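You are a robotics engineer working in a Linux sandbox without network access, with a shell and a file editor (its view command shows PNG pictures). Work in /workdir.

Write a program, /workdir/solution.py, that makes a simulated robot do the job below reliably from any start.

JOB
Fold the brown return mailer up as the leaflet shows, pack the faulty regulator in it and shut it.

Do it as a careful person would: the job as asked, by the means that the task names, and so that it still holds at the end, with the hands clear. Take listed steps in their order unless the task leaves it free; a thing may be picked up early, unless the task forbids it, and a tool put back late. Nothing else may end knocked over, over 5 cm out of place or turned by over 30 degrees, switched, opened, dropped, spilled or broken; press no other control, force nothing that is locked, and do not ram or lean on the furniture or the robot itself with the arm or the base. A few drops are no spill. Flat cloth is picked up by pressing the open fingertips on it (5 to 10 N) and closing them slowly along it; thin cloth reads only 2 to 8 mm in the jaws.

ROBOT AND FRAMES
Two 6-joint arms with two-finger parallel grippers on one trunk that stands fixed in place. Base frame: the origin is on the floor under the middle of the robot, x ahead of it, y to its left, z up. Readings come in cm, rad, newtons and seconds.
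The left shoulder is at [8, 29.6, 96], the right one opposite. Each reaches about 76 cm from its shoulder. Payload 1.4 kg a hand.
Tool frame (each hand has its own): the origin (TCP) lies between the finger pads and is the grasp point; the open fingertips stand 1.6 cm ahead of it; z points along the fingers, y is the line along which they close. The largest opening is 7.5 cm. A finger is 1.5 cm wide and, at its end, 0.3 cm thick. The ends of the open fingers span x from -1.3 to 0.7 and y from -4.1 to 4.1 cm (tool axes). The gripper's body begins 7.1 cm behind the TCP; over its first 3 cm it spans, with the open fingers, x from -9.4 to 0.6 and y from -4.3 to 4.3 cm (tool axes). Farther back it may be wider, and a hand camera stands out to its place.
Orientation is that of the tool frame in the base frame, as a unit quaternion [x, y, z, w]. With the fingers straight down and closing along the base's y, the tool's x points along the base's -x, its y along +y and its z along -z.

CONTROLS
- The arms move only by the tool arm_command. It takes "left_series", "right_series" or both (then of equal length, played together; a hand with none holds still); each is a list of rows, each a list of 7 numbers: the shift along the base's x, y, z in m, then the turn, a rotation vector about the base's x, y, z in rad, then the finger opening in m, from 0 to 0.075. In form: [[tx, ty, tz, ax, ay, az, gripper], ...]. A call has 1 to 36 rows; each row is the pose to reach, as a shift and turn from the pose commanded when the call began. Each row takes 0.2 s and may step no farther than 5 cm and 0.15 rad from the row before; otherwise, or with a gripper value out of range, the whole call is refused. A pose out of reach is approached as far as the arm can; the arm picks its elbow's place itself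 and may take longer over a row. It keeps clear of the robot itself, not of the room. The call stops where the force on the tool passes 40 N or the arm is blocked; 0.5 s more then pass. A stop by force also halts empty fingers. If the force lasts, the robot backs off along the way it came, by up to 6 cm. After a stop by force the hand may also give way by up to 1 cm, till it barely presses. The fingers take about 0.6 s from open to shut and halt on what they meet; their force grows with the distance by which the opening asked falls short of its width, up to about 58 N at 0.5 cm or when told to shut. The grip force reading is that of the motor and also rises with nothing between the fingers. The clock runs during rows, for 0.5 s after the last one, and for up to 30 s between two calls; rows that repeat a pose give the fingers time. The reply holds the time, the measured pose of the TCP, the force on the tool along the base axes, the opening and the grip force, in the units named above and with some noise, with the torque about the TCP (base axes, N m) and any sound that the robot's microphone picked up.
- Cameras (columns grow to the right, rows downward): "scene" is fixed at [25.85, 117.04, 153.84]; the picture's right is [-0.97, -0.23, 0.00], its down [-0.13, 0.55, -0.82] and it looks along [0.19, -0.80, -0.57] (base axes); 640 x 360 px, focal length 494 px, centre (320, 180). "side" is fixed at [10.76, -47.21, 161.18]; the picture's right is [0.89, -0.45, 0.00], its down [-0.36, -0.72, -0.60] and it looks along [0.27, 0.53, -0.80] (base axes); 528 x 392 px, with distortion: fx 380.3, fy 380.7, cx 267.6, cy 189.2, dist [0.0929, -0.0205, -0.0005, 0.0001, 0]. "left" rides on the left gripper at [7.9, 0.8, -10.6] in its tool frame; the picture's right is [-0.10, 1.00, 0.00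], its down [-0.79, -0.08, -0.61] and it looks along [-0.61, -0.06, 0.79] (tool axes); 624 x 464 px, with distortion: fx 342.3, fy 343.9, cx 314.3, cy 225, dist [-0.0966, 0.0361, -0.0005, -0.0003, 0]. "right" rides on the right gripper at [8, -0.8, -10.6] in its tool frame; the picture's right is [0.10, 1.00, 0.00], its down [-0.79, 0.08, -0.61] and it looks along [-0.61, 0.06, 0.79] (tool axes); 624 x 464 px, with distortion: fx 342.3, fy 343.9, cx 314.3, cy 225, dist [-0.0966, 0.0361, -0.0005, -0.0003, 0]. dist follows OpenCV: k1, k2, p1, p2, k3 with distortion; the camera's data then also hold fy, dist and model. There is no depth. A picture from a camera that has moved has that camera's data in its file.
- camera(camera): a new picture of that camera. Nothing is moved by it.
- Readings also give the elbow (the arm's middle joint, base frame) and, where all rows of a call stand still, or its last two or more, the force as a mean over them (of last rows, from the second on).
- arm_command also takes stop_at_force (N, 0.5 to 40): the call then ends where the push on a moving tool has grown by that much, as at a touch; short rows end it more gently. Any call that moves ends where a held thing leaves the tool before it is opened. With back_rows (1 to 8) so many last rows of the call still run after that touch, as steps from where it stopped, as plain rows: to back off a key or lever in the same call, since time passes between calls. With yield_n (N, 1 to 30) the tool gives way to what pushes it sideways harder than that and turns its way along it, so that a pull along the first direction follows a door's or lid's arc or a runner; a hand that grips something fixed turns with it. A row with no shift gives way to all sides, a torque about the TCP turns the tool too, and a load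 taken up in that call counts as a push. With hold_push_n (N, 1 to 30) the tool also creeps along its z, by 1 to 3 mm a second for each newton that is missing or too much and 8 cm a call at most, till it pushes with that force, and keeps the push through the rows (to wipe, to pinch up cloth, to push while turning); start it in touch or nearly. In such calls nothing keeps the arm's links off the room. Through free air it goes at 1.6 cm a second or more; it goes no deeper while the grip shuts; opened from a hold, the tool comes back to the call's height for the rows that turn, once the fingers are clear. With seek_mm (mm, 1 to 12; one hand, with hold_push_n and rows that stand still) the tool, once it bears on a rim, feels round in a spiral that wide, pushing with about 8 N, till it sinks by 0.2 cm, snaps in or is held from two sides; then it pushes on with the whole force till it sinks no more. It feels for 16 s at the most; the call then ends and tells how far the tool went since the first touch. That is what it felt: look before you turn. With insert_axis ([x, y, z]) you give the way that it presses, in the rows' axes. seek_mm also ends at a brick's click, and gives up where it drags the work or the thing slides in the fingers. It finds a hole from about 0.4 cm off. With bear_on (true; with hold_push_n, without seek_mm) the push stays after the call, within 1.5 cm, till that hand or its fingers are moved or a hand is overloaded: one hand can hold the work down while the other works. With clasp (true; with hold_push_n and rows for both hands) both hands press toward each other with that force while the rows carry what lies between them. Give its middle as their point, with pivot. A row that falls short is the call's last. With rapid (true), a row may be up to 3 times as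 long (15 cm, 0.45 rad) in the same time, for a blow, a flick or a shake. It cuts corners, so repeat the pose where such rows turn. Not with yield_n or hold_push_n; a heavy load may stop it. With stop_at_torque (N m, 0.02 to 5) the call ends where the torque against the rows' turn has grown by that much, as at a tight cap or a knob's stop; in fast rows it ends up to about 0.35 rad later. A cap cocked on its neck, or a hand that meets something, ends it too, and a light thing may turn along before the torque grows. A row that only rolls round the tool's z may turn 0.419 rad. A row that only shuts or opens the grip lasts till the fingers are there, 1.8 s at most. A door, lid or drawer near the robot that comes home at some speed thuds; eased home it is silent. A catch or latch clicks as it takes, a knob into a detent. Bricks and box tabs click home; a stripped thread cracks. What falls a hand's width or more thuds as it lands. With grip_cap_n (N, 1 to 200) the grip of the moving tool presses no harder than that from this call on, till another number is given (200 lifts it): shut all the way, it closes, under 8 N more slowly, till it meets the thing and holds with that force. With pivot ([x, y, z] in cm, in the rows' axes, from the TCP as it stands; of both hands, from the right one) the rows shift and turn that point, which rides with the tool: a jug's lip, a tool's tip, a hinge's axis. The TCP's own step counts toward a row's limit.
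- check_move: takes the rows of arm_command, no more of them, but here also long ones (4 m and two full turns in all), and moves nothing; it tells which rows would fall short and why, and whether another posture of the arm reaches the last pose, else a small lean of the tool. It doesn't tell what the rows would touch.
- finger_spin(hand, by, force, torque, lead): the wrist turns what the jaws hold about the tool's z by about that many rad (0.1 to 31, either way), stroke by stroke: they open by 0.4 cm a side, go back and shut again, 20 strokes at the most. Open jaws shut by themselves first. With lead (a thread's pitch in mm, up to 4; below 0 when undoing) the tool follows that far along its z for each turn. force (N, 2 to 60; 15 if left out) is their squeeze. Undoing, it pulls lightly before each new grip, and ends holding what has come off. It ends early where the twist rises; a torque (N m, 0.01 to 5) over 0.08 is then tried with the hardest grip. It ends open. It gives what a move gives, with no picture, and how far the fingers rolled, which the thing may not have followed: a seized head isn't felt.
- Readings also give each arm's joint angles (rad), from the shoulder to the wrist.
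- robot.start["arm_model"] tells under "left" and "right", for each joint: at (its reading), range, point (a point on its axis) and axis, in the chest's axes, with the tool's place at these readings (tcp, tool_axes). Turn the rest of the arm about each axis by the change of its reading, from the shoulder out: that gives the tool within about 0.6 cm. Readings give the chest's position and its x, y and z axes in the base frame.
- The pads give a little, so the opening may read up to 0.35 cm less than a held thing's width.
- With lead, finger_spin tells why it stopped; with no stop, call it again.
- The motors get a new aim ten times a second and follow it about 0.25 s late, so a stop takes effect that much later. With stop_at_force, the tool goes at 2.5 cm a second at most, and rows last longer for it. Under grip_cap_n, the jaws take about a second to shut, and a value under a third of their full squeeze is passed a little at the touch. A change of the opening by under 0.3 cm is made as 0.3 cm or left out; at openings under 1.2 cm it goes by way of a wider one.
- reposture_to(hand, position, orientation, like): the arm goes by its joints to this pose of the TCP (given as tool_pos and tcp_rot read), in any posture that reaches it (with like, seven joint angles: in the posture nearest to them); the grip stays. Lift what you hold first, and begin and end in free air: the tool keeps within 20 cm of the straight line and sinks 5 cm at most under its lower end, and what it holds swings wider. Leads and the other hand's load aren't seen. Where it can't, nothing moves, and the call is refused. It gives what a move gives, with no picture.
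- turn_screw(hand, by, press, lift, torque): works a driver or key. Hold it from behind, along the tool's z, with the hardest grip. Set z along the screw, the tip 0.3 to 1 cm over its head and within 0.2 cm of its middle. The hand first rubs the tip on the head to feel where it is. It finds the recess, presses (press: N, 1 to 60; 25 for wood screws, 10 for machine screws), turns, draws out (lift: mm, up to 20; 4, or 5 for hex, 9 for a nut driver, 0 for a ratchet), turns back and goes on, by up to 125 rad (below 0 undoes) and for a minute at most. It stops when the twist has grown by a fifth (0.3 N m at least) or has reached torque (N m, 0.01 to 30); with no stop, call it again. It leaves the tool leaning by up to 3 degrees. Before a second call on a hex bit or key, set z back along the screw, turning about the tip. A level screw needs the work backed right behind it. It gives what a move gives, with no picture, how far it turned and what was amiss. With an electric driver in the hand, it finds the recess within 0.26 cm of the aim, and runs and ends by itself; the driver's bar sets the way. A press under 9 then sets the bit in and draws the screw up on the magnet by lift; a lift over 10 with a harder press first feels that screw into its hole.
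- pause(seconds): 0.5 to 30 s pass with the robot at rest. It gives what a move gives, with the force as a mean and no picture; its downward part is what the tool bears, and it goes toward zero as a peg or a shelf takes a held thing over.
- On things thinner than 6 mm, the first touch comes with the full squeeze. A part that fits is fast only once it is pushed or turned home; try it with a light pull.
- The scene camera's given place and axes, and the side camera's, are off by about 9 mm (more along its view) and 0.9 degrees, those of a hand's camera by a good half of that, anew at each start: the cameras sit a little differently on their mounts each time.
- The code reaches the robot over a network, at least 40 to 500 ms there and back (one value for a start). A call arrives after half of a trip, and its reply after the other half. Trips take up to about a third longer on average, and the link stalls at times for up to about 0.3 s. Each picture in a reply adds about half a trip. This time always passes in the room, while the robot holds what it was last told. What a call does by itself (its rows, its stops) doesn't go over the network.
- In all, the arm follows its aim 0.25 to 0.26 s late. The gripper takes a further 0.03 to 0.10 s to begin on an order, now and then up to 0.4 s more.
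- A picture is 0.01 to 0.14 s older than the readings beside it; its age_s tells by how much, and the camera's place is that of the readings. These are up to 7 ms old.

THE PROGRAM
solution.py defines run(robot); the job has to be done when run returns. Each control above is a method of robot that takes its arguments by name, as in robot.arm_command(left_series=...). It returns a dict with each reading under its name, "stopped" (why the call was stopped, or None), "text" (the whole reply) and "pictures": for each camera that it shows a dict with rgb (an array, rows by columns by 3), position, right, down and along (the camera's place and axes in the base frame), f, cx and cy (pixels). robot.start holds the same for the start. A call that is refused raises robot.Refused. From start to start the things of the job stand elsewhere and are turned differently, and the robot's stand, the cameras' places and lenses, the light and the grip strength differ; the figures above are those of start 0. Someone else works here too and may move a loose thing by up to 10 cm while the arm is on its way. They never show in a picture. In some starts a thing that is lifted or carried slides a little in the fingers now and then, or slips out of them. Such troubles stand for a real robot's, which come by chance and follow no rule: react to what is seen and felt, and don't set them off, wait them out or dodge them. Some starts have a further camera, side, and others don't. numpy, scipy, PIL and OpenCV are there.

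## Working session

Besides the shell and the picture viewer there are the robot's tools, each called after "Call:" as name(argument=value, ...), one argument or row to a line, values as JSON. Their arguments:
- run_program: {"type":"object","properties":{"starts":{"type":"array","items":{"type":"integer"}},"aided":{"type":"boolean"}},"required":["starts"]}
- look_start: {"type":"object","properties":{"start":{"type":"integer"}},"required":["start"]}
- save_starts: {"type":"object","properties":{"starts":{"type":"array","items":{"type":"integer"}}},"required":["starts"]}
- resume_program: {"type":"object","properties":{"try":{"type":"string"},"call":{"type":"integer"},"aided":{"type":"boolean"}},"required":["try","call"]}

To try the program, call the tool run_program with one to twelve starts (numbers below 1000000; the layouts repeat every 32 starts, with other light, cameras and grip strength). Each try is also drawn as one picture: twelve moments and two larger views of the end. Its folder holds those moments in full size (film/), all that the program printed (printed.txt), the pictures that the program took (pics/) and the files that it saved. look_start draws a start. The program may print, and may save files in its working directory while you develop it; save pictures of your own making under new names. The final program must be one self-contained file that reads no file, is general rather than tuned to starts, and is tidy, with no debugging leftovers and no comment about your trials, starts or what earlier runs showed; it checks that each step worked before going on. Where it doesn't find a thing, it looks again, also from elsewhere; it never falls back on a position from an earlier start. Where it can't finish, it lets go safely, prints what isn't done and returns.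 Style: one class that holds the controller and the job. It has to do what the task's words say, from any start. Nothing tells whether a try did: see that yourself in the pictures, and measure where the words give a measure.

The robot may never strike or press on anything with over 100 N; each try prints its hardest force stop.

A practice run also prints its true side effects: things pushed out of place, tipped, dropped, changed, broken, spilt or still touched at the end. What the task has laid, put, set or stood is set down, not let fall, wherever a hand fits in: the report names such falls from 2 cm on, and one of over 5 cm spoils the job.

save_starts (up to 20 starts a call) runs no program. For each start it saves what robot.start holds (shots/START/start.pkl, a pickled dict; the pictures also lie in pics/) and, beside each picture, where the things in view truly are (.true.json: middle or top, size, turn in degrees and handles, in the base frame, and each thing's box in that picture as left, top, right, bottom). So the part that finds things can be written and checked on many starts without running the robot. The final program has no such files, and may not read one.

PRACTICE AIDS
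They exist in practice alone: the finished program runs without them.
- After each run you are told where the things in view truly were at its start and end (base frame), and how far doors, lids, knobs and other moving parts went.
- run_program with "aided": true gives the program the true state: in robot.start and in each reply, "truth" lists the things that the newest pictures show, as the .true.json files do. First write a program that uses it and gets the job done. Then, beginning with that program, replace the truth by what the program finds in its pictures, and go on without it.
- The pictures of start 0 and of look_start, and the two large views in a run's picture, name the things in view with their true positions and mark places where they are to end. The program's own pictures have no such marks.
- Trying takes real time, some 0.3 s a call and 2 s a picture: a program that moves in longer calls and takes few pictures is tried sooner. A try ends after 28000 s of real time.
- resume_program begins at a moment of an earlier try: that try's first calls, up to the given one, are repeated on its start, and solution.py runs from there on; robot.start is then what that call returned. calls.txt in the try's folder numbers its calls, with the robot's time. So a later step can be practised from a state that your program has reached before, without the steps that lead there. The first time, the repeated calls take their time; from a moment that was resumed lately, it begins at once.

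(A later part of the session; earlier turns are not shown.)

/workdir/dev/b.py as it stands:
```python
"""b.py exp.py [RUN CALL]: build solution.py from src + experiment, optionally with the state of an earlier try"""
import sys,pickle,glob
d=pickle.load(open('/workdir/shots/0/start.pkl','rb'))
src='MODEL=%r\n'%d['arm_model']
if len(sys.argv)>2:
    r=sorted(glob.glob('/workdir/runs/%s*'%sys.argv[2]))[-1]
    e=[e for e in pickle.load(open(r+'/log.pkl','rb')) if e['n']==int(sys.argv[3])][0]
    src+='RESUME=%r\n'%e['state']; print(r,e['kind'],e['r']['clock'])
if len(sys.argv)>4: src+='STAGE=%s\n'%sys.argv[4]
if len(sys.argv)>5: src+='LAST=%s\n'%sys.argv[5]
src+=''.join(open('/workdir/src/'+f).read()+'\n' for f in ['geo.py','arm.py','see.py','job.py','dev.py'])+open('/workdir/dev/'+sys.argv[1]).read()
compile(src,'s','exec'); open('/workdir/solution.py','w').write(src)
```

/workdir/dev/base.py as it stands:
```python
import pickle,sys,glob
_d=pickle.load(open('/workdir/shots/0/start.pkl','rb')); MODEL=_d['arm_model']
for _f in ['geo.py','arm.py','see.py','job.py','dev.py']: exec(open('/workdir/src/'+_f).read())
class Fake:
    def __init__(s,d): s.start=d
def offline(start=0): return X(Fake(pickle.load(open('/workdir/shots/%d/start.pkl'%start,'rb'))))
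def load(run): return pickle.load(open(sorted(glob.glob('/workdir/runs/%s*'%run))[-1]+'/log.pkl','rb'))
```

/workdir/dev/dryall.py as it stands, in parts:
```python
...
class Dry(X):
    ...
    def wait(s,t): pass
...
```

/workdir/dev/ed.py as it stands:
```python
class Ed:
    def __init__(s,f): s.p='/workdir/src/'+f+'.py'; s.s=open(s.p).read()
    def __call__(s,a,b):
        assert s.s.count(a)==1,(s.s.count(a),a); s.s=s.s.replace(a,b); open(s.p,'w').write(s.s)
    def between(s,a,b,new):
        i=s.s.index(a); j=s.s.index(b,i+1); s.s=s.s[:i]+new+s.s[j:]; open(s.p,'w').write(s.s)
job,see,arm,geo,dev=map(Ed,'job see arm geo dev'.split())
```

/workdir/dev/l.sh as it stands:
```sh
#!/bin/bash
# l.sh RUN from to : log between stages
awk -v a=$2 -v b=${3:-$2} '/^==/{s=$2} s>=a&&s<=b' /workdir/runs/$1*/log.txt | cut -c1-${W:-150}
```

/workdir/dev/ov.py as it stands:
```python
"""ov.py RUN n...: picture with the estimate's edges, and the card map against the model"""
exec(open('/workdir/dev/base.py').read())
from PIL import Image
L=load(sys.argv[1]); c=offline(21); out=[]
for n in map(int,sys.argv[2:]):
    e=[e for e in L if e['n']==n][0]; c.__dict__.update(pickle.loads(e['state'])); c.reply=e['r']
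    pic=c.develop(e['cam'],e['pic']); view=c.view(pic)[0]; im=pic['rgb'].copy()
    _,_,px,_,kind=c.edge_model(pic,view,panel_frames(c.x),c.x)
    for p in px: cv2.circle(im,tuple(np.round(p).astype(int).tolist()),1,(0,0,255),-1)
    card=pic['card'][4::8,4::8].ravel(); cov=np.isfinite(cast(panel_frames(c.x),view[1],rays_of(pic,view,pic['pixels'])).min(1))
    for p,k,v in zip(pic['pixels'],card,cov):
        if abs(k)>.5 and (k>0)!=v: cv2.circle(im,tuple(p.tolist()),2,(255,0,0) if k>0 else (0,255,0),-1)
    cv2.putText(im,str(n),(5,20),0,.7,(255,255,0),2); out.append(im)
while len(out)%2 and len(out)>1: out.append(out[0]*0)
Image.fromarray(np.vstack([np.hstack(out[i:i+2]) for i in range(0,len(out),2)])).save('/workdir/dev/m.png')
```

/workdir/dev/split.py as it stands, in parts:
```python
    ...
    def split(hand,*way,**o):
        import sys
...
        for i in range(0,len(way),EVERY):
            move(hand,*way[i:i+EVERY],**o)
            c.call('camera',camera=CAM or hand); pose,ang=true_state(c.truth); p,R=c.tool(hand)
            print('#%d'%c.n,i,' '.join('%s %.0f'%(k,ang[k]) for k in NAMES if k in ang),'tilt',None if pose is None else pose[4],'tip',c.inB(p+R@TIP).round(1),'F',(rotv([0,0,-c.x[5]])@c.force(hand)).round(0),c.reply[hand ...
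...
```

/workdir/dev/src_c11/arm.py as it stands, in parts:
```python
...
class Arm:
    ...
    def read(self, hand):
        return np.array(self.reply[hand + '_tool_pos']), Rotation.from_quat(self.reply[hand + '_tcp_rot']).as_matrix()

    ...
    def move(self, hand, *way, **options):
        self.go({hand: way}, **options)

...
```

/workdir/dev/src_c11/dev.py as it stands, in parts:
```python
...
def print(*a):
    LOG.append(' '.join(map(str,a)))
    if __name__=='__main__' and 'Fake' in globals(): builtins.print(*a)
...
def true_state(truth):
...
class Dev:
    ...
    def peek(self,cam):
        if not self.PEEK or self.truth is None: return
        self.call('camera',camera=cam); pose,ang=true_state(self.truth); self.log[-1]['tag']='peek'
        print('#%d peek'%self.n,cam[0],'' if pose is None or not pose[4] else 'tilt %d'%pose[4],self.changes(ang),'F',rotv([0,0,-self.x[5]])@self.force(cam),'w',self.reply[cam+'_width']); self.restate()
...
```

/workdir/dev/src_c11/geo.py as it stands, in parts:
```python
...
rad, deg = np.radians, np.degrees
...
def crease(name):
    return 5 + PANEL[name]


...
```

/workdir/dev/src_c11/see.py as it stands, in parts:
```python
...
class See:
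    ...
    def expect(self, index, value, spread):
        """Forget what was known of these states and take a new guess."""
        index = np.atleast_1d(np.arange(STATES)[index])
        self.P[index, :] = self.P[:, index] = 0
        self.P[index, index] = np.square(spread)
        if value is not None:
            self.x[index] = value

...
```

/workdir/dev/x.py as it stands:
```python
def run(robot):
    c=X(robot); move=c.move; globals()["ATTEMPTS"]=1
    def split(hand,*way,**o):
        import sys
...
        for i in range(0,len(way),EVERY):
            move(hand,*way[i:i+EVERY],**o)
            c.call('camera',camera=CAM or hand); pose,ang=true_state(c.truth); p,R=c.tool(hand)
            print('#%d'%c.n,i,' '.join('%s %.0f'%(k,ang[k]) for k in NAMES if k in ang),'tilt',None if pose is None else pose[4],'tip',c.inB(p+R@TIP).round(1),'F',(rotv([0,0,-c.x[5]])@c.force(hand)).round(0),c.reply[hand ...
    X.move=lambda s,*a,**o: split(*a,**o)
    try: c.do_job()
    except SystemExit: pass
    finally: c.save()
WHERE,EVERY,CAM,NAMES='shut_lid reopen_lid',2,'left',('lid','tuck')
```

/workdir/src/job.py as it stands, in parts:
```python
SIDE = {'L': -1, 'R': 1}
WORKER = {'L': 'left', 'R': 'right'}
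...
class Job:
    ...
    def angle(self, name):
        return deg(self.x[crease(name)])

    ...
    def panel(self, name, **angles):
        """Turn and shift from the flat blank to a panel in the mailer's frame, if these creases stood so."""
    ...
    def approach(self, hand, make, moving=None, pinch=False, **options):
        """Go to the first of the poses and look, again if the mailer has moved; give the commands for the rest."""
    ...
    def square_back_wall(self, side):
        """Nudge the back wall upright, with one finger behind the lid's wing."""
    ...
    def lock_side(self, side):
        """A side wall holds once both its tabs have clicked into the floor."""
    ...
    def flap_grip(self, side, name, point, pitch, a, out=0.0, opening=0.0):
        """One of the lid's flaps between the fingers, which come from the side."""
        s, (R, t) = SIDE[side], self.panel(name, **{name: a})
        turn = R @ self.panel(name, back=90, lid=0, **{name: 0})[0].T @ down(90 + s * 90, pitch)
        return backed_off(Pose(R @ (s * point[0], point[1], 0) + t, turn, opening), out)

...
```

View /workdir/dev/m.png

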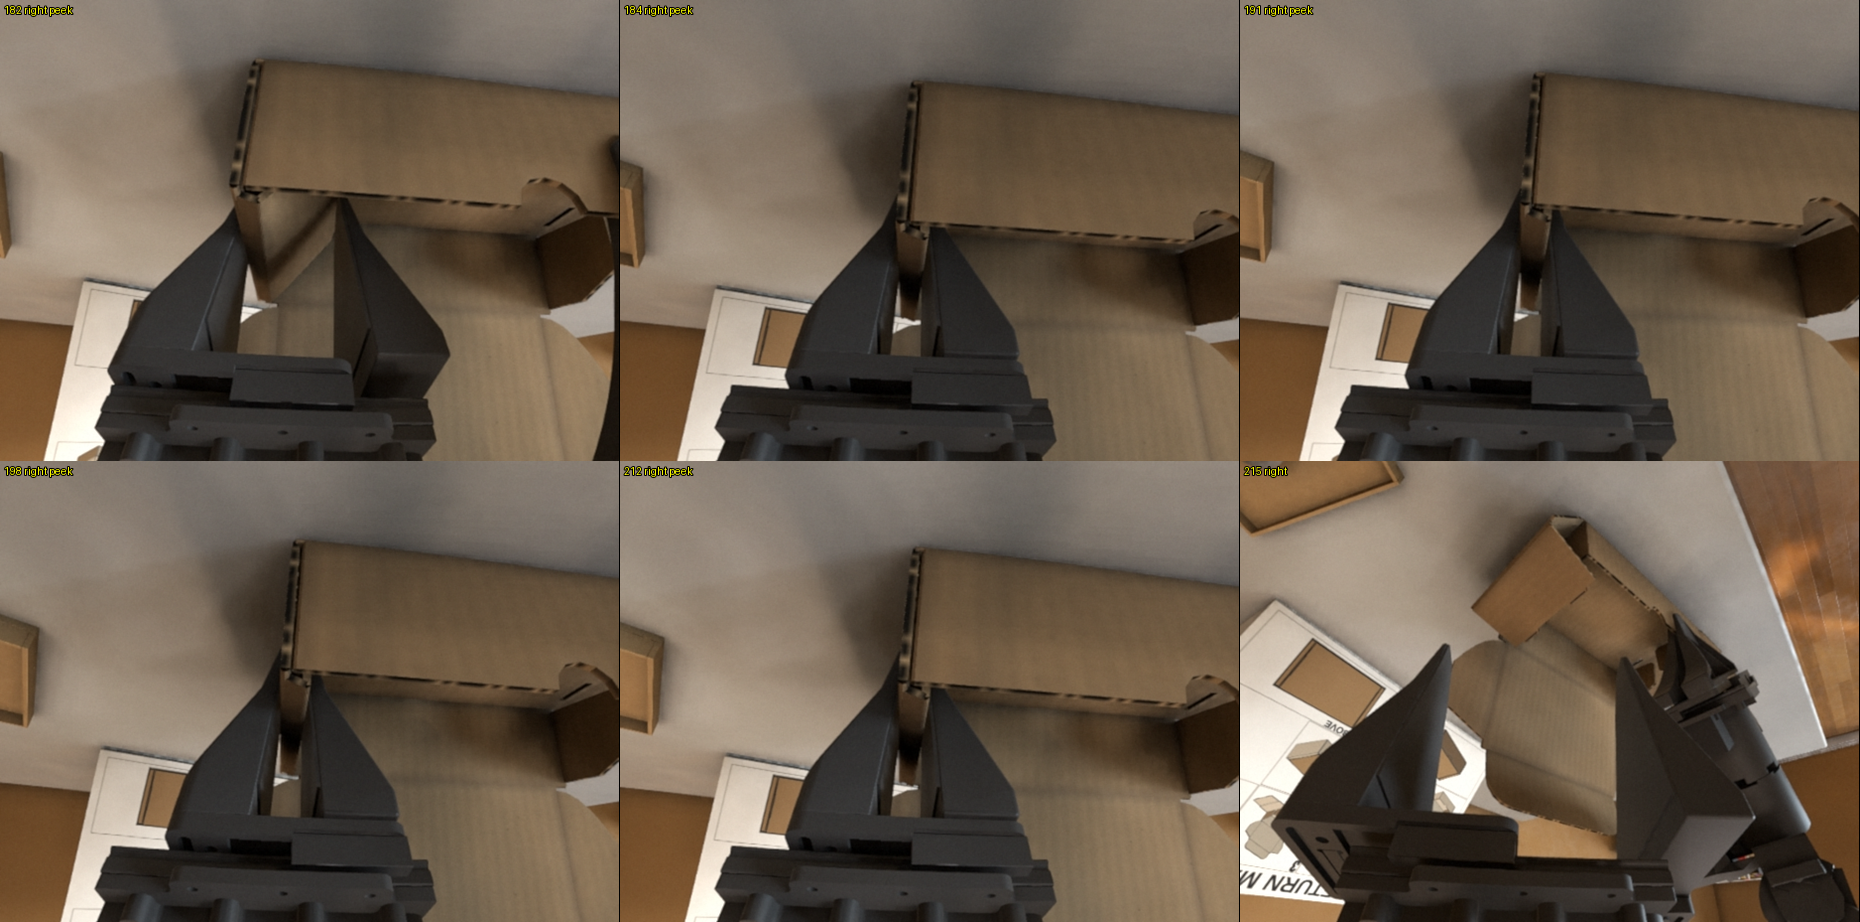

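```bash
cd /workdir && cat > dev/rl.py <<'EOF'
import glob,sys,re
for r in sys.argv[1:]:
  for d in sorted(glob.glob('/workdir/runs/%s*'%r)):
    try: L=open(d+'/log.txt').read().split('\n')
    except: continue
    st=0; out={}
    for l in L:
        if l.startswith('== '): st=int(l.split()[1])
        if st in(12,13):
            if 'peek' in l:
                m=re.match(r'#\d+ peek . (.*) F \[(.*)\] w (.*)',l)
                a=m[1].replace('outer','o').replace('inner','i').replace('top','t').replace('R','').replace('L','').replace('back ','b').replace('wing','w')
                F=[float(x) for x in m[2].split()]
                out.setdefault(st,[]).append('%s(%.0f %s)'%(a.replace(' ',''),F[2],m[3]))
            elif 'click' in l: out.setdefault(st,[]).append('C%d'%l.count('click'))
            elif 'not yet' in l: out.setdefault(st,[]).append('NOT')
    for k,v in out.items(): print(d[-11:],k,' '.join(v[:14]))
EOF
python3 dev/rl.py 066 067 073 083 084 | cut -c1-200
```

```text
/066_start1 12 o89t98i40frontear92backear89(3 3.74) t69i111(-0 0.9) tilt1(-4 0.93) C2 t81i99(18 0.93) t91i90(20 0.0)
/066_start1 13 (0 5.09)
066_start10 12 o90t99i39frontear96(4 3.7) t69i111frontear90(9 0.89) tilt1(-10 0.92) C2 t82i99(34 0.89) t93i87(24 0.0)
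066_start10 13 (-1 5.08)
/066_start3 12 o88t98i43frontear92backear89(3 3.74) t71i110(11 0.9) tilt1(-2 0.94) C2 t81i100(13 0.94) t93i88(21 0.0)
/066_start3 13 (-2 5.08)
/066_start5 12 o90t98i39(4 3.75) t70i110frontear90(10 0.84) tilt1t78i102(-8 0.89) C2 (0 3.7) (-0 0.89) t94i87(24 0.0)
/066_start5 13 (1 5.1)
/067_start0 12 o90t98i40frontear95backear90(3 3.7) t70i110frontear90(15 0.87) t78i102(9 0.92) C2 (25 0.9) t94i86(22 0.0)
/067_start0 13 (-1 5.06)
/067_start4 12 o90t98i41frontear95(4 3.65) C2 b90t80i101frontear90(9 0.93) t94i86(24 0.0)
/067_start4 13 tilt3(2 5.1)
/067_start6 12 o89t98i41(1 3.66) t70i109frontear90(3 1.02) (18 0.92) t75i106(28 0.92) C2 t81i99(37 0.92) t92i89(23 0.0)
/067_start6 13 (-0 5.07)
/067_start8 12 o90t99i39frontear94backear90(3 3.67) t75i105frontear90(6 0.94) t80i101(14 0.91) C2 (26 0.91) t94i86(23 0.0)
/067_start8 13 (-0 5.06)
/067_start9 12 o90t99i36frontear94(3 3.67) t70i110frontear90(7 0.89) C2 t80i100(9 0.95) t90i90(24 0.0)
/067_start9 13 (0 5.05)
073_start11 12 o89t98i38(4 3.72) t70i110(7 0.89) b89(8 0.87) (18 0.87) (24 0.87) tilt1t78i102(8 0.87) (16 0.87) (23 0.87) C2 t94i86(20 0.0)
073_start11 13 o90t99i40frontear95backear90(4 3.69) t74i106frontear90(2 0.93) C2 t80i100(21 0.89) t94i87(22 0.0)
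073_start12 12 o90t99i39frontear91(3 3.63) t70i110(4 0.9) C2 t80i100(10 0.94) t95i86(18 0.0)
073_start12 13 o90t98i43frontear95(3 3.59) t74i107frontear90(8 0.86) C2 t80i100(14 0.94) t94i87(24 0.0)
073_start13 12 o90t99i36(3 3.71) t78i102(6 0.92) C2 t94i86(20 0.0)
073_start13 13 o90t98i42frontear95(2 3.72) t70i110frontear90(9 0.88) C2 t80i100(15 0.92) t93i88(21 0.0)
073_start14 12 o89t98i40(3 3.72) t76i105(4 0.87) C2 t94i86(20 0.0)
073_start14 13 o89t98i40frontear92(4 3.71) t68i112(6 0.87) C2 t80i100(16 0.95) t91i89(23 0.0)
073_start15 12 o90t98i36(3 3.72) t87i78frontear89(7 1.79) tilt1t70i108(12 1.12) (20 1.12) (25 1.09) (10 1.04) (19 1.04) (23 1.04) (11 1.09) (17 1.06) (21 1.06) (10 1.01) (17 1.01) t75(21 0.98)
073_start15 13 o89t98i40frontear93(3 3.75) b89t76i104frontear90(3 0.9) C2 t80i100(26 0.9) t94i87(22 0.0)
073_start16 12 o88t98i39(3 3.7) t70i110(5 0.91) C2 t81i100(9 0.94) t95i86(18 0.0)
073_start16 13 o89t98i37frontear92backear90(4 3.65) t73i108(2 0.92) t79i101(17 0.9) C2 (28 0.9) t94i87(21 0.0)
083_start17 12 o89t98i38frontear92(4 3.73) t71i109(4 0.9) t79i101(12 0.9) (20 0.9) C2 (28 0.9) t94i86(19 0.0)
083_start17 13 o89t98i38frontear94backear90(3 3.7) t70i110frontear90(-0 0.9) C2 t80i100(9 0.95) t94i86(24 0.0)
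083_start18 12 o89t98i38(4 3.65) t69i111(2 0.84) b89(6 0.91) C2 t80i100(13 0.94) t94i87(20 0.0)
083_start18 13 o90t99i38frontear92backear90(4 3.72) t70i110frontear90(8 0.91) C2 t81i100(15 0.96) t92i89(20 0.0)
083_start19 12 o89t98i40frontear91(1 3.7)
083_start20 12 b82o88t76i64w6(2 3.67) t68i111frontear90(2 0.94) (9 0.94) t73i107(18 0.94) (18 0.97) tilt1(7 0.94) (17 0.94) t80i100(23 0.94) C2 t94i87(17 0.0)
083_start20 13 o89t98i39frontear92(4 3.67) t72i108(4 0.9) t78i102(11 0.94) C2 (14 0.94) t94i87(22 0.0)
083_start23 12 o90t99i42(0 3.54) t70i110(6 0.86) C2 t94i86(21 0.0)
083_start23 13 o90t99i40frontear96backear90(4 3.68) t70i110frontear90(4 0.88) C2 t80i100(11 0.94) t94i86(24 0.0)
084_start19 12 o90t98i41(2 3.73) t69i111frontear90(7 0.89) t78i103(6 0.93) C2 (12 0.94) t94i86(23 0.0)
084_start19 13 o90t99i38frontear96backear90(2 3.68) t70i108frontear90(8 1.05) (17 1.02) (21 1.03) (24 1.06) t79i101(3 0.93) C2 (27 0.93) t94i87(23 0.0)
084_start22 12 lid0o90t98i40backear90(2 3.74) t72i108frontear90(7 0.86) C2 t95i86(16 0.0)
084_start22 13 o89t98i40frontear94backear90(2 3.72) t70i110frontear90(7 0.9) C2 t81i100(9 0.97) t94i87(24 0.0)
084_start24 12 o90t99i38backear90(2 3.72) t71i109(4 0.92) b89(10 0.87) (19 0.87) (26 0.89) C2 t94i86(20 0.0)
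084_start24 13 o89t98i42(1 3.7) t74i107frontear90(13 0.89) C2 t80i100(21 0.9) t93i87(23 0.0)
084_start25 12 o90t98i44(1 3.53) t77i103frontear90backear90(6 0.88) C2 t94i86(20 0.0)
084_start25 13 o90t99i39frontear95(2 3.67) t70i108frontear90(3 1.08) t76i105(13 0.98) C2 t80i100(19 0.98) t94i86(24 0.0)
084_start26 12 o89t98i41(2 3.71) t73i107backear90(6 0.94) t80i101(14 0.88) C2 (23 0.88) t94i86(21 0.0)
084_start26 13 o90t99i41frontear94(3 3.66) t69i111frontear90(6 0.83) t73i107(11 0.88) (27 0.87) t76i104(33 0.88) t79i101(17 0.88) C2 (28 0.88) t94i87(24 0.0)
/084_start7 12 b83o90t72i68w4(2 3.72) t69i111(4 0.86) (12 0.86) (20 0.86) (26 0.86) (12 0.86) (20 0.86) (25 0.86) t72i108(8 0.94) (10 0.94) (10 0.94) (8 0.86) (15 0.86) (21 0.86)
```

```bash
cd /workdir && cat dev/split.py; (cat dev/split.py; echo "WHERE,EVERY,CAM,NAMES='roll_in',3,'right',('back','lid','wingR','outerR','topR','innerR','backearR','frontearR')") > dev/x.py; python3 dev/b.py x.py 084_start7 169 12 12
```

```text
def run(robot):
    c=X(robot); move=c.move
    def split(hand,*way,**o):
        import sys
        if len(way)<8 or sys._getframe(2).f_code.co_name not in WHERE: return move(hand,*way,**o)
        for i in range(0,len(way),EVERY):
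            move(hand,*way[i:i+EVERY],**o)
            c.call('camera',camera=CAM or hand); pose,ang=true_state(c.truth); p,R=c.tool(hand)
            print('#%d'%c.n,i,' '.join('%s %.0f'%(k,ang[k]) for k in NAMES if k in ang),'tilt',None if pose is None else pose[4],'tip',c.inB(p+R@TIP).round(1),'F',(rotv([0,0,-c.x[5]])@c.force(hand)).round(0),c.reply[hand+'_width'])
    X.move=lambda s,*a,**o: split(*a,**o)
    try: c.do_job()
    except SystemExit: pass
    finally: c.save()
/workdir/runs/084_start7 pic 486.6
```

```bash
cd /workdir && (cat dev/split.py; echo "ATTEMPTS=1"; echo "WHERE,EVERY,CAM,NAMES='roll_in',2,'right',('back','lid','wingR','outerR','topR','innerR','backearR','frontearR')") > dev/x.py; python3 dev/b.py x.py 084_start7 169 12 12
```

```text
/workdir/runs/084_start7 pic 486.6
```

Call:
resume_program(
  try="084_start7",
  call=169,
  aided=true,
)

```text
start 7: the program ran to its end; ended at 605 s after 61 calls; force stops 0; side effects: rp mailer front is still touched; picture: runs/085_start7/film.png
truly, at the start (base frame, cm): brown return mailer middle [46.5, 20.9, 74.1], turned -17.0 degrees; faulty regulator middle [52.2, -13.7, 76.0], turned 155.0 degrees; brown return mailer inside top [46.7, 21.3, 74.3], turned -17.0 degrees; brown return mailer left outer wall middle [35.1, 24.5, 74.1], turned to -0.0 degrees (shut 90.0, open 0.0); brown return mailer left wall top middle [32.2, 25.4, 74.1], turned to -0.0 degrees (shut 90.0, open 0.0); brown return mailer left front ear middle [33.2, 16.6, 74.1], turned to -0.0 degrees (shut 90.0, open 0.0); brown return mailer left inner wall middle [29.4, 26.3, 74.1], turned to 0.0 degrees (shut 90.0, open 0.0); brown return mailer left back ear middle [38.1, 32.2, 74.1], turned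 to 0.0 degrees (shut 90.0, open 0.0); brown return mailer front wall middle [44.1, 13.0, 74.1], turned to 0.0 degrees (shut 90.0, open 0.0); brown return mailer back wall middle [49.0, 28.9, 74.1], turned to -0.0 degrees (shut 90.0, open 0.0); brown return mailer left lid wing middle [41.9, 39.8, 74.1], turned to 0.0 degrees (shut 90.0, open 0.0); brown return mailer lid middle [51.5, 36.6, 74.1], turned to -0.0 degrees (shut 90.0, open 0.0); brown return mailer right outer wall middle [58.0, 17.3, 74.1], turned to -0.0 degrees (shut 90.0, open 0.0); brown return mailer right front ear middle [55.0, 9.7, 74.1], turned to -0.0 degrees (shut 90.0, open 0.0); brown return mailer right back ear middle [59.9, 25.3, 74.1], turned to 0.0 degrees (shut 90.0, open 0.0); brown return mailer right wall top middle [60.8, 16.4, 74.1], turned to 0.0 degrees (shut 90.0, open 0.0)
truly, at the end (base frame, cm): brown return mailer middle [43.4, 17.6, 74.1], turned -82.0 degrees; faulty regulator middle [52.2, -13.7, 76.0], turned 155.0 degrees; brown return mailer inside top [43.8, 17.7, 74.3], turned -82.0 degrees; brown return mailer front wall middle [37.8, 16.8, 76.8], turned to 89.9 degrees (shut 90.0, open 0.0); brown return mailer left front ear middle [38.9, 25.7, 76.7], turned to 99.2 degrees (shut 90.0, open 0.0); brown return mailer right wall top middle [44.7, 8.7, 79.4], turned to 92.6 degrees (shut 90.0, open 0.0); brown return mailer left back ear middle [45.3, 27.1, 76.8], turned to 87.3 degrees (shut 90.0, open 0.0); brown return mailer left outer wall middle [41.6, 29.5, 74.2], turned to 0.9 degrees (shut 90.0, open 0.0); brown return mailer right lid wing middle [50.7, 8.5, 85.1], turned to 3.5 degrees (shut 90.0, open 0.0); brown return mailer right front ear middle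 [41.6, 8.3, 76.7], turned to 89.5 degrees (shut 90.0, open 0.0); brown return mailer right inner wall middle [44.6, 9.1, 76.8], turned to 86.6 degrees (shut 90.0, open 0.0); brown return mailer right outer wall middle [44.7, 8.4, 76.8], turned to 89.5 degrees (shut 90.0, open 0.0); brown return mailer back wall middle [49.0, 18.5, 76.8], turned to 88.1 degrees (shut 90.0, open 0.0); brown return mailer left wall top middle [41.2, 32.5, 74.2], turned to 0.1 degrees (shut 90.0, open 0.0); brown return mailer right back ear middle [47.9, 9.2, 76.8], turned to 89.5 degrees (shut 90.0, open 0.0); brown return mailer lid middle [49.3, 18.5, 84.9], turned to 0.3 degrees (shut 90.0, open 0.0)
truly, parts that move: brown return mailer left outer wall turns from 90 (shut) to 0 (open) degrees: -0 at the start, -0 to 5.7 on the way, 0.9 at the end; brown return mailer left wall top turns from 90 (shut) to 0 (open) degrees: -0 at the start, -0 to 0.2 on the way, 0.1 at the end; brown return mailer left front ear turns from 90 (shut) to 0 (open) degrees: -0 at the start, -0 to 166.5 on the way, 99.2 at the end; brown return mailer left inner wall turns from 90 (shut) to 0 (open) degrees: 0 at the start, 0 to 0 on the way, -0 at the end; brown return mailer left back ear turns from 90 (shut) to 0 (open) degrees: 0 at the start, -51.8 to 147.4 on the way, 87.3 at the end; brown return mailer front wall turns from 90 (shut) to 0 (open) degrees: 0 at the start, 0 to 91.8 on the way, 89.9 at the end; brown return mailer back wall turns from 90 (shut) to 0 (open) degrees: -0 at the start, -0.1 to 152.6 on the way, 88.1 at the end; brown return mailer left lid wing turns from 90 (shut) to 0 (open) degrees: 0 at the start, 0 to 0.2 on the way, 0.2 at the end
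12 230 #229 peek r  topR 94 innerR 87 F [ 1.05 -2.76 17.4 ] w 0.0
```

```bash
cd /workdir && cat runs/085_start7/log.txt | cut -c1-170
```

```text
== 12 rolling in a side wall 169
#171 r (44.0 17.3 -82) err(0.5 -0.6 -1.4)  |  259/3 88%188 s5 
#176 r (44.2 17.1 -82) err(0.7 -0.8 -0.8) back 92 |  542/10 92%252 s10 
#181 0 back 92 lid 0 outerR 12 topR 7 innerR 6 backearR 88 frontearR 90 tilt 0.0 tip [19.2 -1.3  2.7] F [ 1. -2. -0.] 0.0
#183 2 back 92 lid 0 wingR 1 outerR 20 topR 12 innerR 11 backearR 88 frontearR 90 tilt 0.0 tip [18.  -1.3  4.8] F [ 2.  3. -3.] 0.0
#185 4 back 92 lid 0 wingR 1 outerR 33 topR 10 innerR 9 backearR 88 frontearR 90 tilt 0.0 tip [16.6 -1.3  6.3] F [ 2. -1. -4.] 0.0
#187 6 back 92 lid 0 wingR 1 outerR 46 topR 8 innerR 7 backearR 88 frontearR 90 tilt 0.0 tip [15.1 -1.3  7.3] F [ 2.  1. -2.] 0.0
#189 8 back 92 lid 0 wingR 1 outerR 59 topR 7 innerR 6 backearR 88 frontearR 90 tilt 0.0 tip [13.8 -1.2  7.9] F [ 3. -2. -2.] 0.94
#191 10 back 92 lid 0 wingR 1 outerR 68 topR 5 innerR 3 backearR 89 frontearR 90 tilt 0.0 tip [13.1 -1.3  8.1] F [ 6. -5.  2.] 1.69
#193 12 back 87 lid 0 wingR 12 outerR 68 topR 5 innerR 5 backearR 88 frontearR 90 tilt 0.0 tip [13.1 -1.2  8. ] F [11.  1.  5.] 2.47
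#195 14 back 83 lid 0 wingR 3 outerR 90 topR 16 innerR 12 backearR 90 frontearR 90 tilt 0.0 tip [ 9.3 -1.3  8.2] F [ 5. -3.  2.] 3.38
#197 16 back 83 lid 0 wingR 3 outerR 90 topR 39 innerR 13 backearR 91 frontearR 90 tilt 0.0 tip [ 8.4 -1.2  7.3] F [-3.  5.  2.] 4.08
#199 18 back 83 lid 0 wingR 3 outerR 90 topR 52 innerR 13 backearR 90 frontearR 90 tilt 0.0 tip [ 8.  -1.2  6.5] F [ 5. -4.  2.] 4.08
#201 20 back 83 lid 0 wingR 3 outerR 90 topR 74 innerR 12 backearR 90 frontearR 90 tilt 0.0 tip [ 7.7 -1.2  5.4] F [ 3. -6.  4.] 4.08
#203 22 back 84 lid 0 wingR 3 outerR 90 topR 88 innerR 23 backearR 90 frontearR 90 tilt 0.0 tip [ 7.9 -1.3  4.4] F [ 5. -5.  4.] 4.08
#205 24 back 85 lid 0 wingR 3 outerR 90 topR 93 innerR 40 backearR 90 frontearR 90 tilt 0.0 tip [ 8.2 -1.2  3.3] F [ 5. -6.  4.] 4.08
#207 26 back 86 lid 0 wingR 3 outerR 89 topR 98 innerR 39 backearR 89 frontearR 90 tilt 0.0 tip [ 7.4 -1.1  2.7] F [ 6. -6.  3.] 3.69
#209 peek r  back 86 outerR 90 topR 98 innerR 39 wingR 4 F [ 1.78 -2.47  3.3 ] w 3.69
#211 0 back 86 lid 0 wingR 4 outerR 89 topR 97 innerR 60 backearR 89 frontearR 89 tilt 0.0 tip [ 8.1 -1.   1.4] F [-3.  3.  5.] 2.5
  #212 ['stopped in row 2 (right hand): the held thing left the tool; the commanded pose is now the measured one']
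#214 2 back 86 lid 0 wingR 4 outerR 89 topR 79 innerR 89 backearR 89 frontearR 89 tilt 0.0 tip [ 8.4 -1.2  1.2] F [ 1. -2. -1.] 1.92
#216 4 back 86 lid 0 wingR 4 outerR 90 topR 70 innerR 110 backearR 90 frontearR 90 tilt 0.0 tip [ 8.9 -1.1  1.3] F [-7.  6. -1.] 0.88
#218 6 back 86 lid 0 wingR 4 outerR 90 topR 70 innerR 110 backearR 90 frontearR 90 tilt 0.0 tip [ 8.9 -1.1  1.3] F [-5.  5. -1.] 0.88
#219 peek r  topR 70 innerR 110 F [-5.44  5.19 -1.1 ] w 0.88
  #221 ['heard: click, click']
#222 peek r  topR 81 innerR 99 F [-4.1   2.48 10.4 ] w 0.91
#226 r (44.0 17.2 -83) err(0.6 -0.5 -1.2)  | topR!(81)=90 innerR!(98)=91 589/22 84%149 s6 
#229 peek r  topR 94 innerR 87 F [ 1.05 -2.76 17.4 ] w 0.0
```

```bash
cd /workdir && cat > dev/q.py <<'EOF'
exec(open('/workdir/dev/base.py').read())
import gc
for r in sys.argv[1:]:
  for d in sorted(glob.glob('/workdir/runs/%s*'%r)):
    try: L=pickle.load(open(d+'/log.pkl','rb'))
    except: continue
    out=[]; seen=0
    for e in L:
        if e['kind']=='pic' and 'roll_in' in e['stack'] and 'approach' in e['stack'] and 'square_back_wall' not in e['stack'] and 'hold_front' not in e['stack']:
            pose,ang=true_state(e['truth']); s=e['cam'][0].upper()
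            out.append('%s b%.1f l%.1f w%.1f |'%(s,ang.get('back',-99),ang.get('lid',-99),ang.get('wing'+s,-99)))
    builtins.print(d[-11:],*out[:3]); del L; gc.collect()
EOF
python3 dev/q.py 073 083 084; sed -n 1,75p src/geo.py
```

```text
073_start11 R b91.9 l-0.9 w-99.0 | L b88.8 l-0.9 w-99.0 |
073_start12 R b91.7 l0.3 w-99.0 | L b90.5 l0.2 w-99.0 |
073_start13 R b92.0 l-0.3 w-99.0 | L b90.2 l-0.3 w-99.0 |
073_start14 R b92.4 l-0.7 w-99.0 | L b90.4 l-0.5 w-99.0 |
073_start15 R b91.6 l-0.6 w-99.0 | R b90.0 l0.2 w0.9 | L b89.7 l-0.1 w-99.0 |
073_start16 R b91.2 l1.4 w-99.0 | L b89.2 l0.5 w-99.0 |
083_start17 R b90.5 l-0.6 w-99.0 | L b89.9 l-0.4 w-99.0 |
083_start18 R b92.4 l-0.5 w-99.0 | L b89.4 l-1.3 w-99.0 |
083_start19 R b90.5 l-0.7 w-99.0 | R b90.3 l-1.2 w-99.0 | R b90.4 l-1.2 w-99.0 |
083_start20 R b92.4 l1.5 w-99.0 | L b88.3 l0.2 w-99.0 |
083_start22 R b91.0 l-0.4 w-99.0 | R b90.8 l-0.1 w-99.0 | R b91.0 l-0.4 w-99.0 |
083_start23 R b92.4 l-0.8 w-99.0 | L b90.4 l-0.6 w-99.0 |
084_start19 R b91.2 l0.6 w-99.0 | L b89.6 l0.5 w-99.0 |
084_start22 R b91.9 l1.0 w-99.0 | L b89.1 l-0.6 w-99.0 |
084_start24 R b92.0 l0.5 w-99.0 | L b88.1 l-0.4 w-99.0 |
084_start25 R b91.4 l-0.2 w-99.0 | L b90.3 l-0.1 w-99.0 |
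084_start26 R b92.4 l0.0 w-99.0 | L b90.3 l-1.0 w-99.0 |
/084_start7 R b92.4 l0.4 w-99.0 | R b92.1 l1.0 w4.4 | R b92.2 l0.1 w4.4 |
import re
from collections import namedtuple

import numpy as np
import cv2
from scipy.sparse.csgraph import dijkstra
from scipy.spatial.transform import Rotation

HANDS = ('left', 'right')
TABLE = 74.0
CARD = 0.27
UP = np.array([0., 0., 1.])
rad, deg = np.radians, np.degrees


def other_hand(hand):
    return HANDS[1 - HANDS.index(hand)]


def vec(*v):
    return np.array(v, float)


def unit(v):
    v = np.asarray(v, float)
    return v / np.linalg.norm(v, axis=-1, keepdims=True)


def rotv(v):
    return cv2.Rodrigues(np.asarray(v, float))[0]


def logr(R):
    return Rotation.from_matrix(R).as_rotvec()


def rotz(degrees):
    return rotv([0, 0, rad(degrees)])


def wrap(degrees):
    return (degrees + 180) % 360 - 180


def down(heading=0, pitch=0, roll=0):
    """Fingers down, the hand's camera behind them; pitch tips them ahead, roll to the left."""
    return rotz(heading) @ rotv([rad(roll), 0, 0]) @ rotv([0, -rad(pitch), 0]) @ np.diag([-1., 1, -1])


def build_panels():
    """The blank's panels: name, parent, a point of the crease, the way from it, corners.

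    A corner's third number is 1 where the side that begins there is a cut edge.
    """
    panels = [('floor', None, (0, 0), (1, 0), [(-9.33, -5.65, 0), (9.33, -5.65, 0), (9.33, 5.65, 0), (-9.33, 5.65, 0)]),
              ('front', 'floor', (0, -5.645), (0, -1),
               [(-9, -5.645, 0), (-9, -10.95, 1), (-1.1, -10.95, 0), (1.1, -10.95, 1), (9, -10.95, 0), (9, -5.645, 0)]),
              ('back', 'floor', (0, 5.645), (0, 1), [(-9, 5.645, 0), (9, 5.645, 0), (9, 10.965, 0), (-9, 10.965, 0)]),
              ('lid', 'back', (0, 10.965), (0, 1), [(-8.2, 10.965, 0), (8.2, 10.965, 0), (8.2, 21.92, 0), (-8.2, 21.92, 0)]),
              ('tuck', 'lid', (0, 21.92), (0, 1),
               [(-7.9, 21.92, 0), (7.9, 21.92, 1), (7.9, 24.7, 1), (7.4, 26.1, 1), (6, 26.6, 1), (-6, 26.6, 1),
                (-7.4, 26.1, 1), (-7.9, 24.7, 1)])]
    for side, s in (('L', -1), ('R', 1)):
        half = [('outer', 'floor', 9.327, [(9.327, -5.7, 1), (14.63, -5.7, 0), (14.63, 5.7, 1), (9.327, 5.7, 0)]),
                ('top', 'outer' + side, 14.63, [(14.63, -5.35, 1), (15.305, -5.35, 0), (15.305, 5.35, 1), (14.63, 5.35, 0)]),
                ('inner', 'top' + side, 15.305, [(15.305, -5.35, 1), (20.5, -5.25, 1), (20.5, 5.25, 1), (15.305, 5.35, 0)]),
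                ('wing', 'lid', 8.2, [(8.2, 11.1, 0), (8.5, 11.1, 1), (10, 12.1, 1), (11.5, 13.7, 1), (12.6, 15.6, 1),
                                      (12.6, 19.7, 1), (8.2, 21.33, 0)])]
        for wall, t in (('front', -1), ('back', 1)):
            ear = [(9, 5.9, 1), (13.8, 5.9, 0), (14.1, 6.2, 1), (14.1, 9.3, 1), (11.7, 10.7, 1), (9, 10.7, 0)]
            half.append((wall + 'ear', wall, 9.0, [(x, t * y, c) for x, y, c in ear]))
        panels += [(name + side, parent, (s * at, 0), (s, 0), [(s * x, y, c) for x, y, c in corners])
                   for name, parent, at, corners in half]
    return panels
```

```bash
cd /workdir && cat > dev/e1.py <<'EOF'
exec(open('/workdir/dev/ed.py').read())
job.between("    def square_back_wall(self, side):","    def lock_side(self", '''    def square_back_wall(self, side):
        """Set the back wall upright by the lid's wing, and bend the wing back so that the side wall does not catch on it."""
        hand, name = WORKER[side], 'wing' + side

        def grip(back, *where):
            return self.flap_grip(side, name, (10.0, 16.0), 60, *where, back=back)

        def poses():
            back, wing = self.angle('back'), self.angle(name)
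            way = [grip(back, wing, out, opening) for out, opening in ((8, 5.5), (4, 5.5), (0, 5.5), (0, 0), (0, 0), (0, 0))]
            way += map(grip, np.linspace(back, 94, 5), np.linspace(wing, -28, 5))
            return way + [grip(93, -8), grip(92, -6, 0, 2), grip(92, -6, 0, 4), grip(92, -6, 8, 4)]
        way = self.approach(hand, poses, 'back', True)
        self.move(hand, *way[:-4], step=2)
        self.wait(5)
        self.peek(hand)  # DEV
        self.move(hand, *way[-4:], step=2)
        self.expect(crease('back'), rad(91), rad(2))
        self.expect(crease(name), rad(-6), rad(3))

''')
job("def flap_grip(self, side, name, point, pitch, a, out=0.0, opening=0.0):","def flap_grip(self, side, name, point, pitch, a, out=0.0, opening=0.0, **angles):")
job("s, (R, t) = SIDE[side], self.panel(name, **{name: a})\n        turn = R @ self.panel(name, back=90","s, (R, t) = SIDE[side], self.panel(name, **{name: a}, **angles)\n        turn = R @ self.panel(name, back=90")
job("""            rest = max(self.angle(name), 15)
            way = [grip(rest, out, opening) for out, opening in ((8, 4.5), (4, 4.5), (0, 4.5),""","""            rest = max(self.angle(name), 12)
            way = [grip(rest, out, opening) for out, opening in ((8, 5.2), (4, 5.2), (0, 5.2),""")
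EOF
python3 dev/e1.py; timeout 550 python3 dev/dryall.py 7 0 30; grep -n "square\|plan right back" dev/dry7.txt dev/dry0.txt dev/dry30.txt; bash dev/l.sh 084_start22 16 19 | cut -c1-200;  bash dev/l.sh 084_start26 9 9 | cut -c1-200
```

```text
7 err [0. 1. 1.] e28 A [43. 15.] B [ 42.    11.   -84.01] str 2 room 3.3 43s [] square_back_wallwingRr:4/-0.62/6.0 roll_inLl:4/0.63/0.7
0 err [1. 0. 0.] e25 A [42. 15.] B [ 42.    11.   -84.01] str 1 room 3.1 33s [] square_back_wallwingRr:4/-0.62/5.4 roll_inLl:4/0.63/0.7
30 err [1. 0. 0.] e32 A [43. 15.] B [ 42.    11.   -84.01] str 4 room -0.1 28s [] raise_front_wallr:4/0.64/-1.1 square_back_wallwingRr:4/-0.62/5.4 roll_inLl:4/0.63/0.7
dev/dry7.txt:22:   at #0 <lambda>>lock_side>roll_in>square_back_wall>approach>plan>plan
dev/dry7.txt:56:   at #0 <lambda>>lock_side>roll_in>square_back_wall>approach>plan>plan
dev/dry0.txt:21:   at #0 <lambda>>lock_side>roll_in>square_back_wall>approach>plan>plan
dev/dry0.txt:34:7 err [0. 1. 1.] e28 A [43. 15.] B [ 42.    11.   -84.01] str 2 room 3.3 43s [] square_back_wallwingRr:4/-0.62/6.0 roll_inLl:4/0.63/0.7
dev/dry0.txt:55:   at #0 <lambda>>lock_side>roll_in>square_back_wall>approach>plan>plan
dev/dry30.txt:24:   at #0 <lambda>>lock_side>roll_in>square_back_wall>approach>plan>plan
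dev/dry30.txt:37:0 err [1. 0. 0.] e25 A [42. 15.] B [ 42.    11.   -84.01] str 1 room 3.1 33s [] square_back_wallwingRr:4/-0.62/5.4 roll_inLl:4/0.63/0.7
dev/dry30.txt:61:   at #0 <lambda>>lock_side>roll_in>square_back_wall>approach>plan>plan
== 16 folding the crease "wingR" 282
#284 r (41.3 10.9 -86) err(1.2 -0.5 -1.2)  |  230/10 81%258 s8 
   pinch 0.21
#287 r (41.5 10.8 -86) err(1.5 -0.6 -1.6) wingR 33 | lid=3 wingR=32 225/17 89%176 s11 
== 17 folding the crease "wingR" 287
#289 r (41.5 10.7 -86) err(1.5 -0.7 -1.6)  |  203/2 94%64 s1 
#292 peek r  lid 17 tuck 59 F [1.6 1.5 2.5] w 1.72
#295 r (41.1 11.2 -88) err(1.4 0.1 -1.4) lid 5 | lid=5 wingR=33 382/9 84%275 s63 f0.27
   not yet folding the crease "wingR" [33]
#297 r (41.0 10.5 -88) err(1.3 -0.6 -1.2)  |  206/1 87%76 s5 
#300 peek r  wingR 157 F [ 3.24 -1.53  1.7 ] w 1.62
#303 r (41.0 11.0 -87) err(1.2 -0.2 -1.5)  | lid=3 wingR=91 378/13 84%314 s11 f0.39
== 18 folding the crease "wingL" 303
#305 l (41.0 10.8 -87) err(1.2 -0.4 -1.0) wingR 94 | front=92 631/56 86%249 s11 
#308 r (40.9 10.9 -87) err(1.1 -0.3 -1.2)  |  882/28 76%181 s1 
   pinch 0.21
#312 l (41.2 10.8 -87) err(1.3 -0.4 -1.3)  |  546/5 92%309 s6 f0.47
#314 l (41.0 11.0 -86) err(1.1 -0.2 -0.6)  |  264/4 95%248 s3 
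   pinch 0.21
#317 l (41.2 11.0 -87) err(1.3 -0.2 -1.1) wingL 33 | lid=4 wingL=34 294/9 87%259 s3 
== 19 folding the crease "wingL" 317
#319 l (41.0 11.1 -87) err(1.1 -0.1 -1.7)  |  311/3 82%147 s15 
#322 peek l  lid 18 F [-1.89  0.19  1.2 ] w 1.72
#325 l (40.7 10.8 -84) err(1.5 -0.6 -1.4) lid 6 | lid=7 wingL=34 347/3 93%273 s16 f0.30
   not yet folding the crease "wingL" [34]
#327 l (40.3 11.2 -85) err(1.1 -0.2 -2.0)  |  297/2 84%121 s6 
#330 peek l  wingL 159 F [-2.55  0.72 -1.1 ] w 1.6
#333 l (40.5 10.8 -85) err(1.1 -0.5 -0.8)  | lid=4 wingL=95 293/4 86%269 s6 f0.42
== 9 folding the crease "backearR" 150
#152 r (43.4 10.0 -83) err(0.9 1.7 1.7)  |  254/531 23%310 s76 f0.14
Trouble while folding the crease "backearR": the mailer is not as expected
   at #152 <lambda>>fold_ear>approach>look
#155 l (44.3 9.9 -85) err(0.6 1.5 1.7) front 51 | front=52 1174/85 82%220 s7 
#158 l (44.3 9.8 -85) err(0.6 1.4 1.6)  | backearR=-25 869/42 85%385 s4 f0.57
#161 r (44.4 9.9 -85) err(0.7 1.5 1.7)  | backearR=-24 1002/10 88%369 s2 f0.58
#164 l (44.5 9.8 -85) err(0.8 1.4 1.6)  |  687/86 88%208 s3 
   pinch 0.2
#168 r (44.4 9.8 -85) err(0.5 1.4 1.5) front 91 |  648/14 82%282 s5 f0.35
#170 r (45.2 9.9 -84) err(1.3 1.5 1.7)  |  534/9 88%192 s10 
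#173 peek r  backearR 8 F [ 0.7  -1.98  1.7 ] w 0.0
#175 r (45.0 10.0 -84) err(1.1 1.6 1.8)  | back=85 backearR=6 1071/21 93%220 s7 
   not yet folding the crease "backearR" [6]
#177 r (45.0 10.1 -84) err(1.1 1.7 2.0)  |  663/5 95%196 s4 
#180 peek r  back 78 backearR 158 F [ 1.73 -2.7   2.4 ] w 0.0
#182 r (44.8 10.0 -84) err(0.9 1.6 2.1) backearL -28 backearR 94 | back=78 backearR=95 1006/21 85%300 s5 
```

```bash
cd /workdir && python3 dev/ov.py 084_start22 289 292 297 300 319 322
```

```text
(no output)
```

View /workdir/dev/m.png

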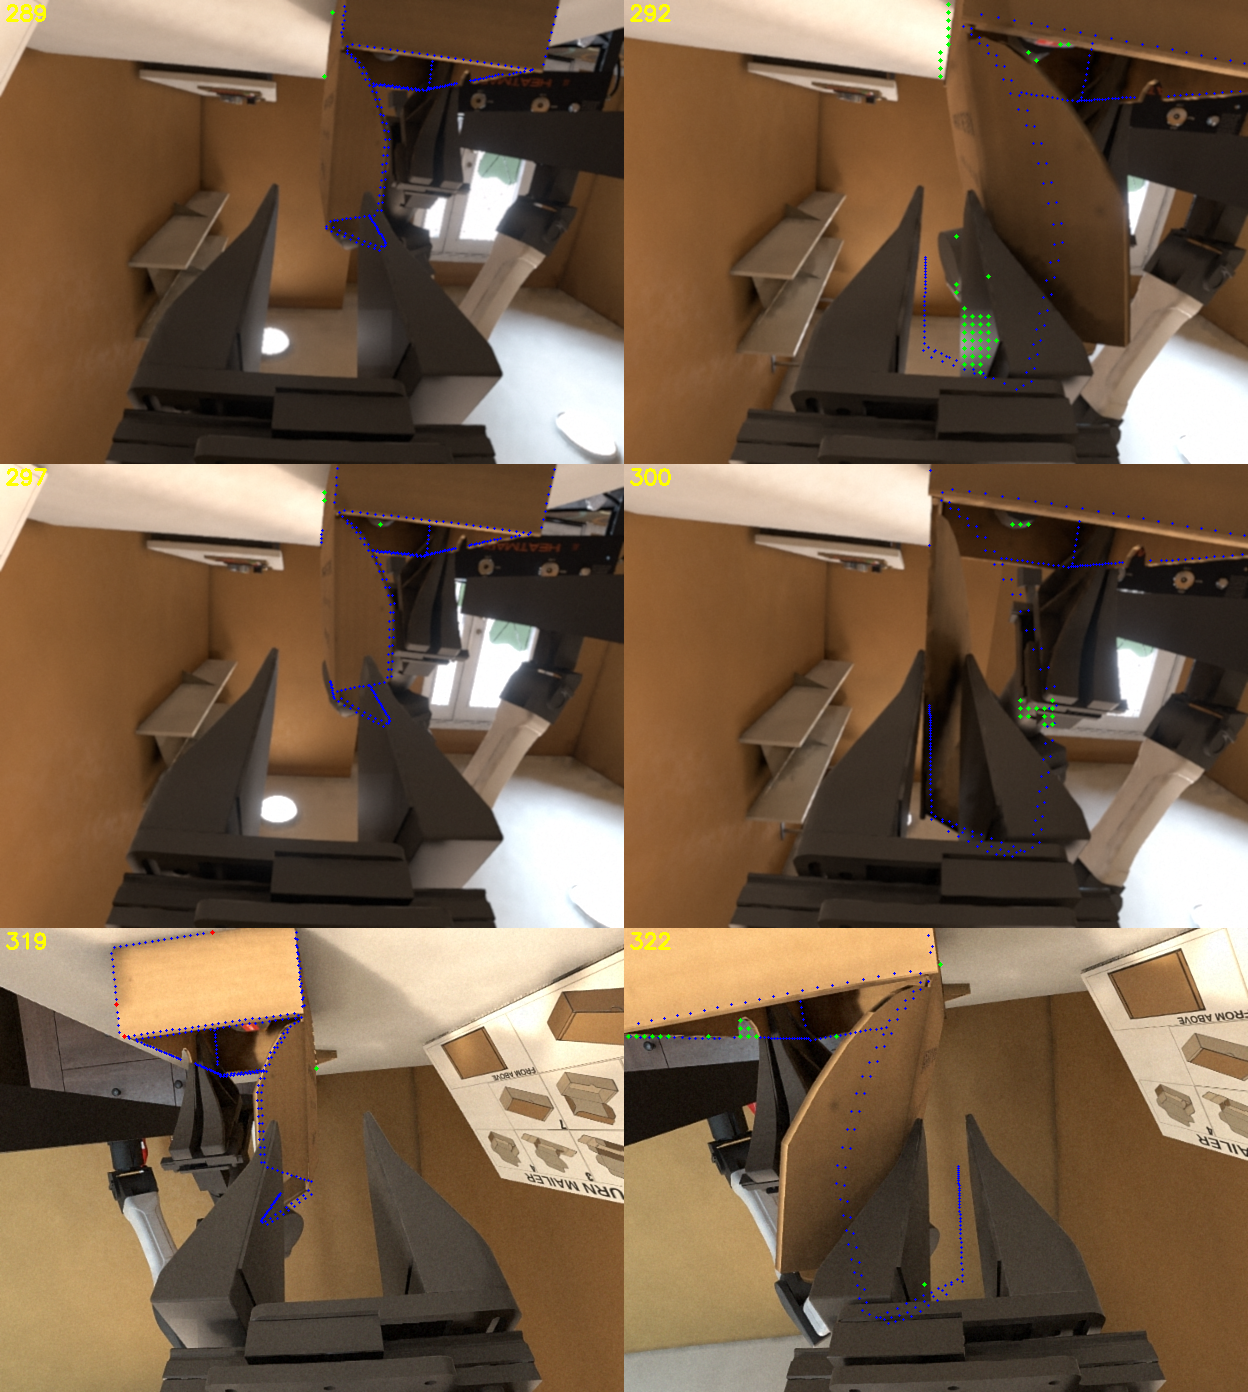

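```bash
cd /workdir && bash dev/l.sh 084_start26 7 8 | cut -c1-160; python3 dev/ov.py 084_start26 150 152 168 170 173 177
```

```text
== 7 folding the crease "front" 118
#120 l (43.8 16.3 2) err(0.7 1.6 1.7)  |  529/8 94%232 s1 
   pinch 0.2
   plan right front tilt 4 margin 0.63 gap -1.7 19 27
#123 r (43.7 16.4 1) err(0.6 1.7 1.2)  |  534/12 96%220 s3 
   plan right front tilt 4 margin 0.60 gap -2.0 19 27
#126 peek r tilt 10 back 78 lid -4 F [-2.76 -3.14  2.  ] w 6.49
   pinch 0.26
#133 peek r  front 86 back 86 lid 0 F [-5.07  1.6  23.1 ] w 0.22
#135 r (43.4 17.2 2) err(-0.6 -0.8 1.3) front 45 | front!(45)=56 506/10 57%168 s21 
== 8 folding the crease "frontearR" 135
#138 l (43.1 18.0 2) err(-0.9 -0.0 1.9)  | front!(45)=53 691/8 70%182 s30 
   pinch 0.26
#143 r (43.3 9.8 -83) err(0.8 1.4 1.9) front 88 |  691/33 82%251 s18 f0.32
#145 r (43.6 9.9 -83) err(1.1 1.5 2.2)  |  457/14 92%335 s15 
#148 peek r  frontearR 152 backearR -24 F [1.41 2.34 0.5 ] w 0.0
#150 r (43.4 10.0 -83) err(0.9 1.6 1.7) frontearR 90 | frontearR=89 909/27 89%415 s4 
```

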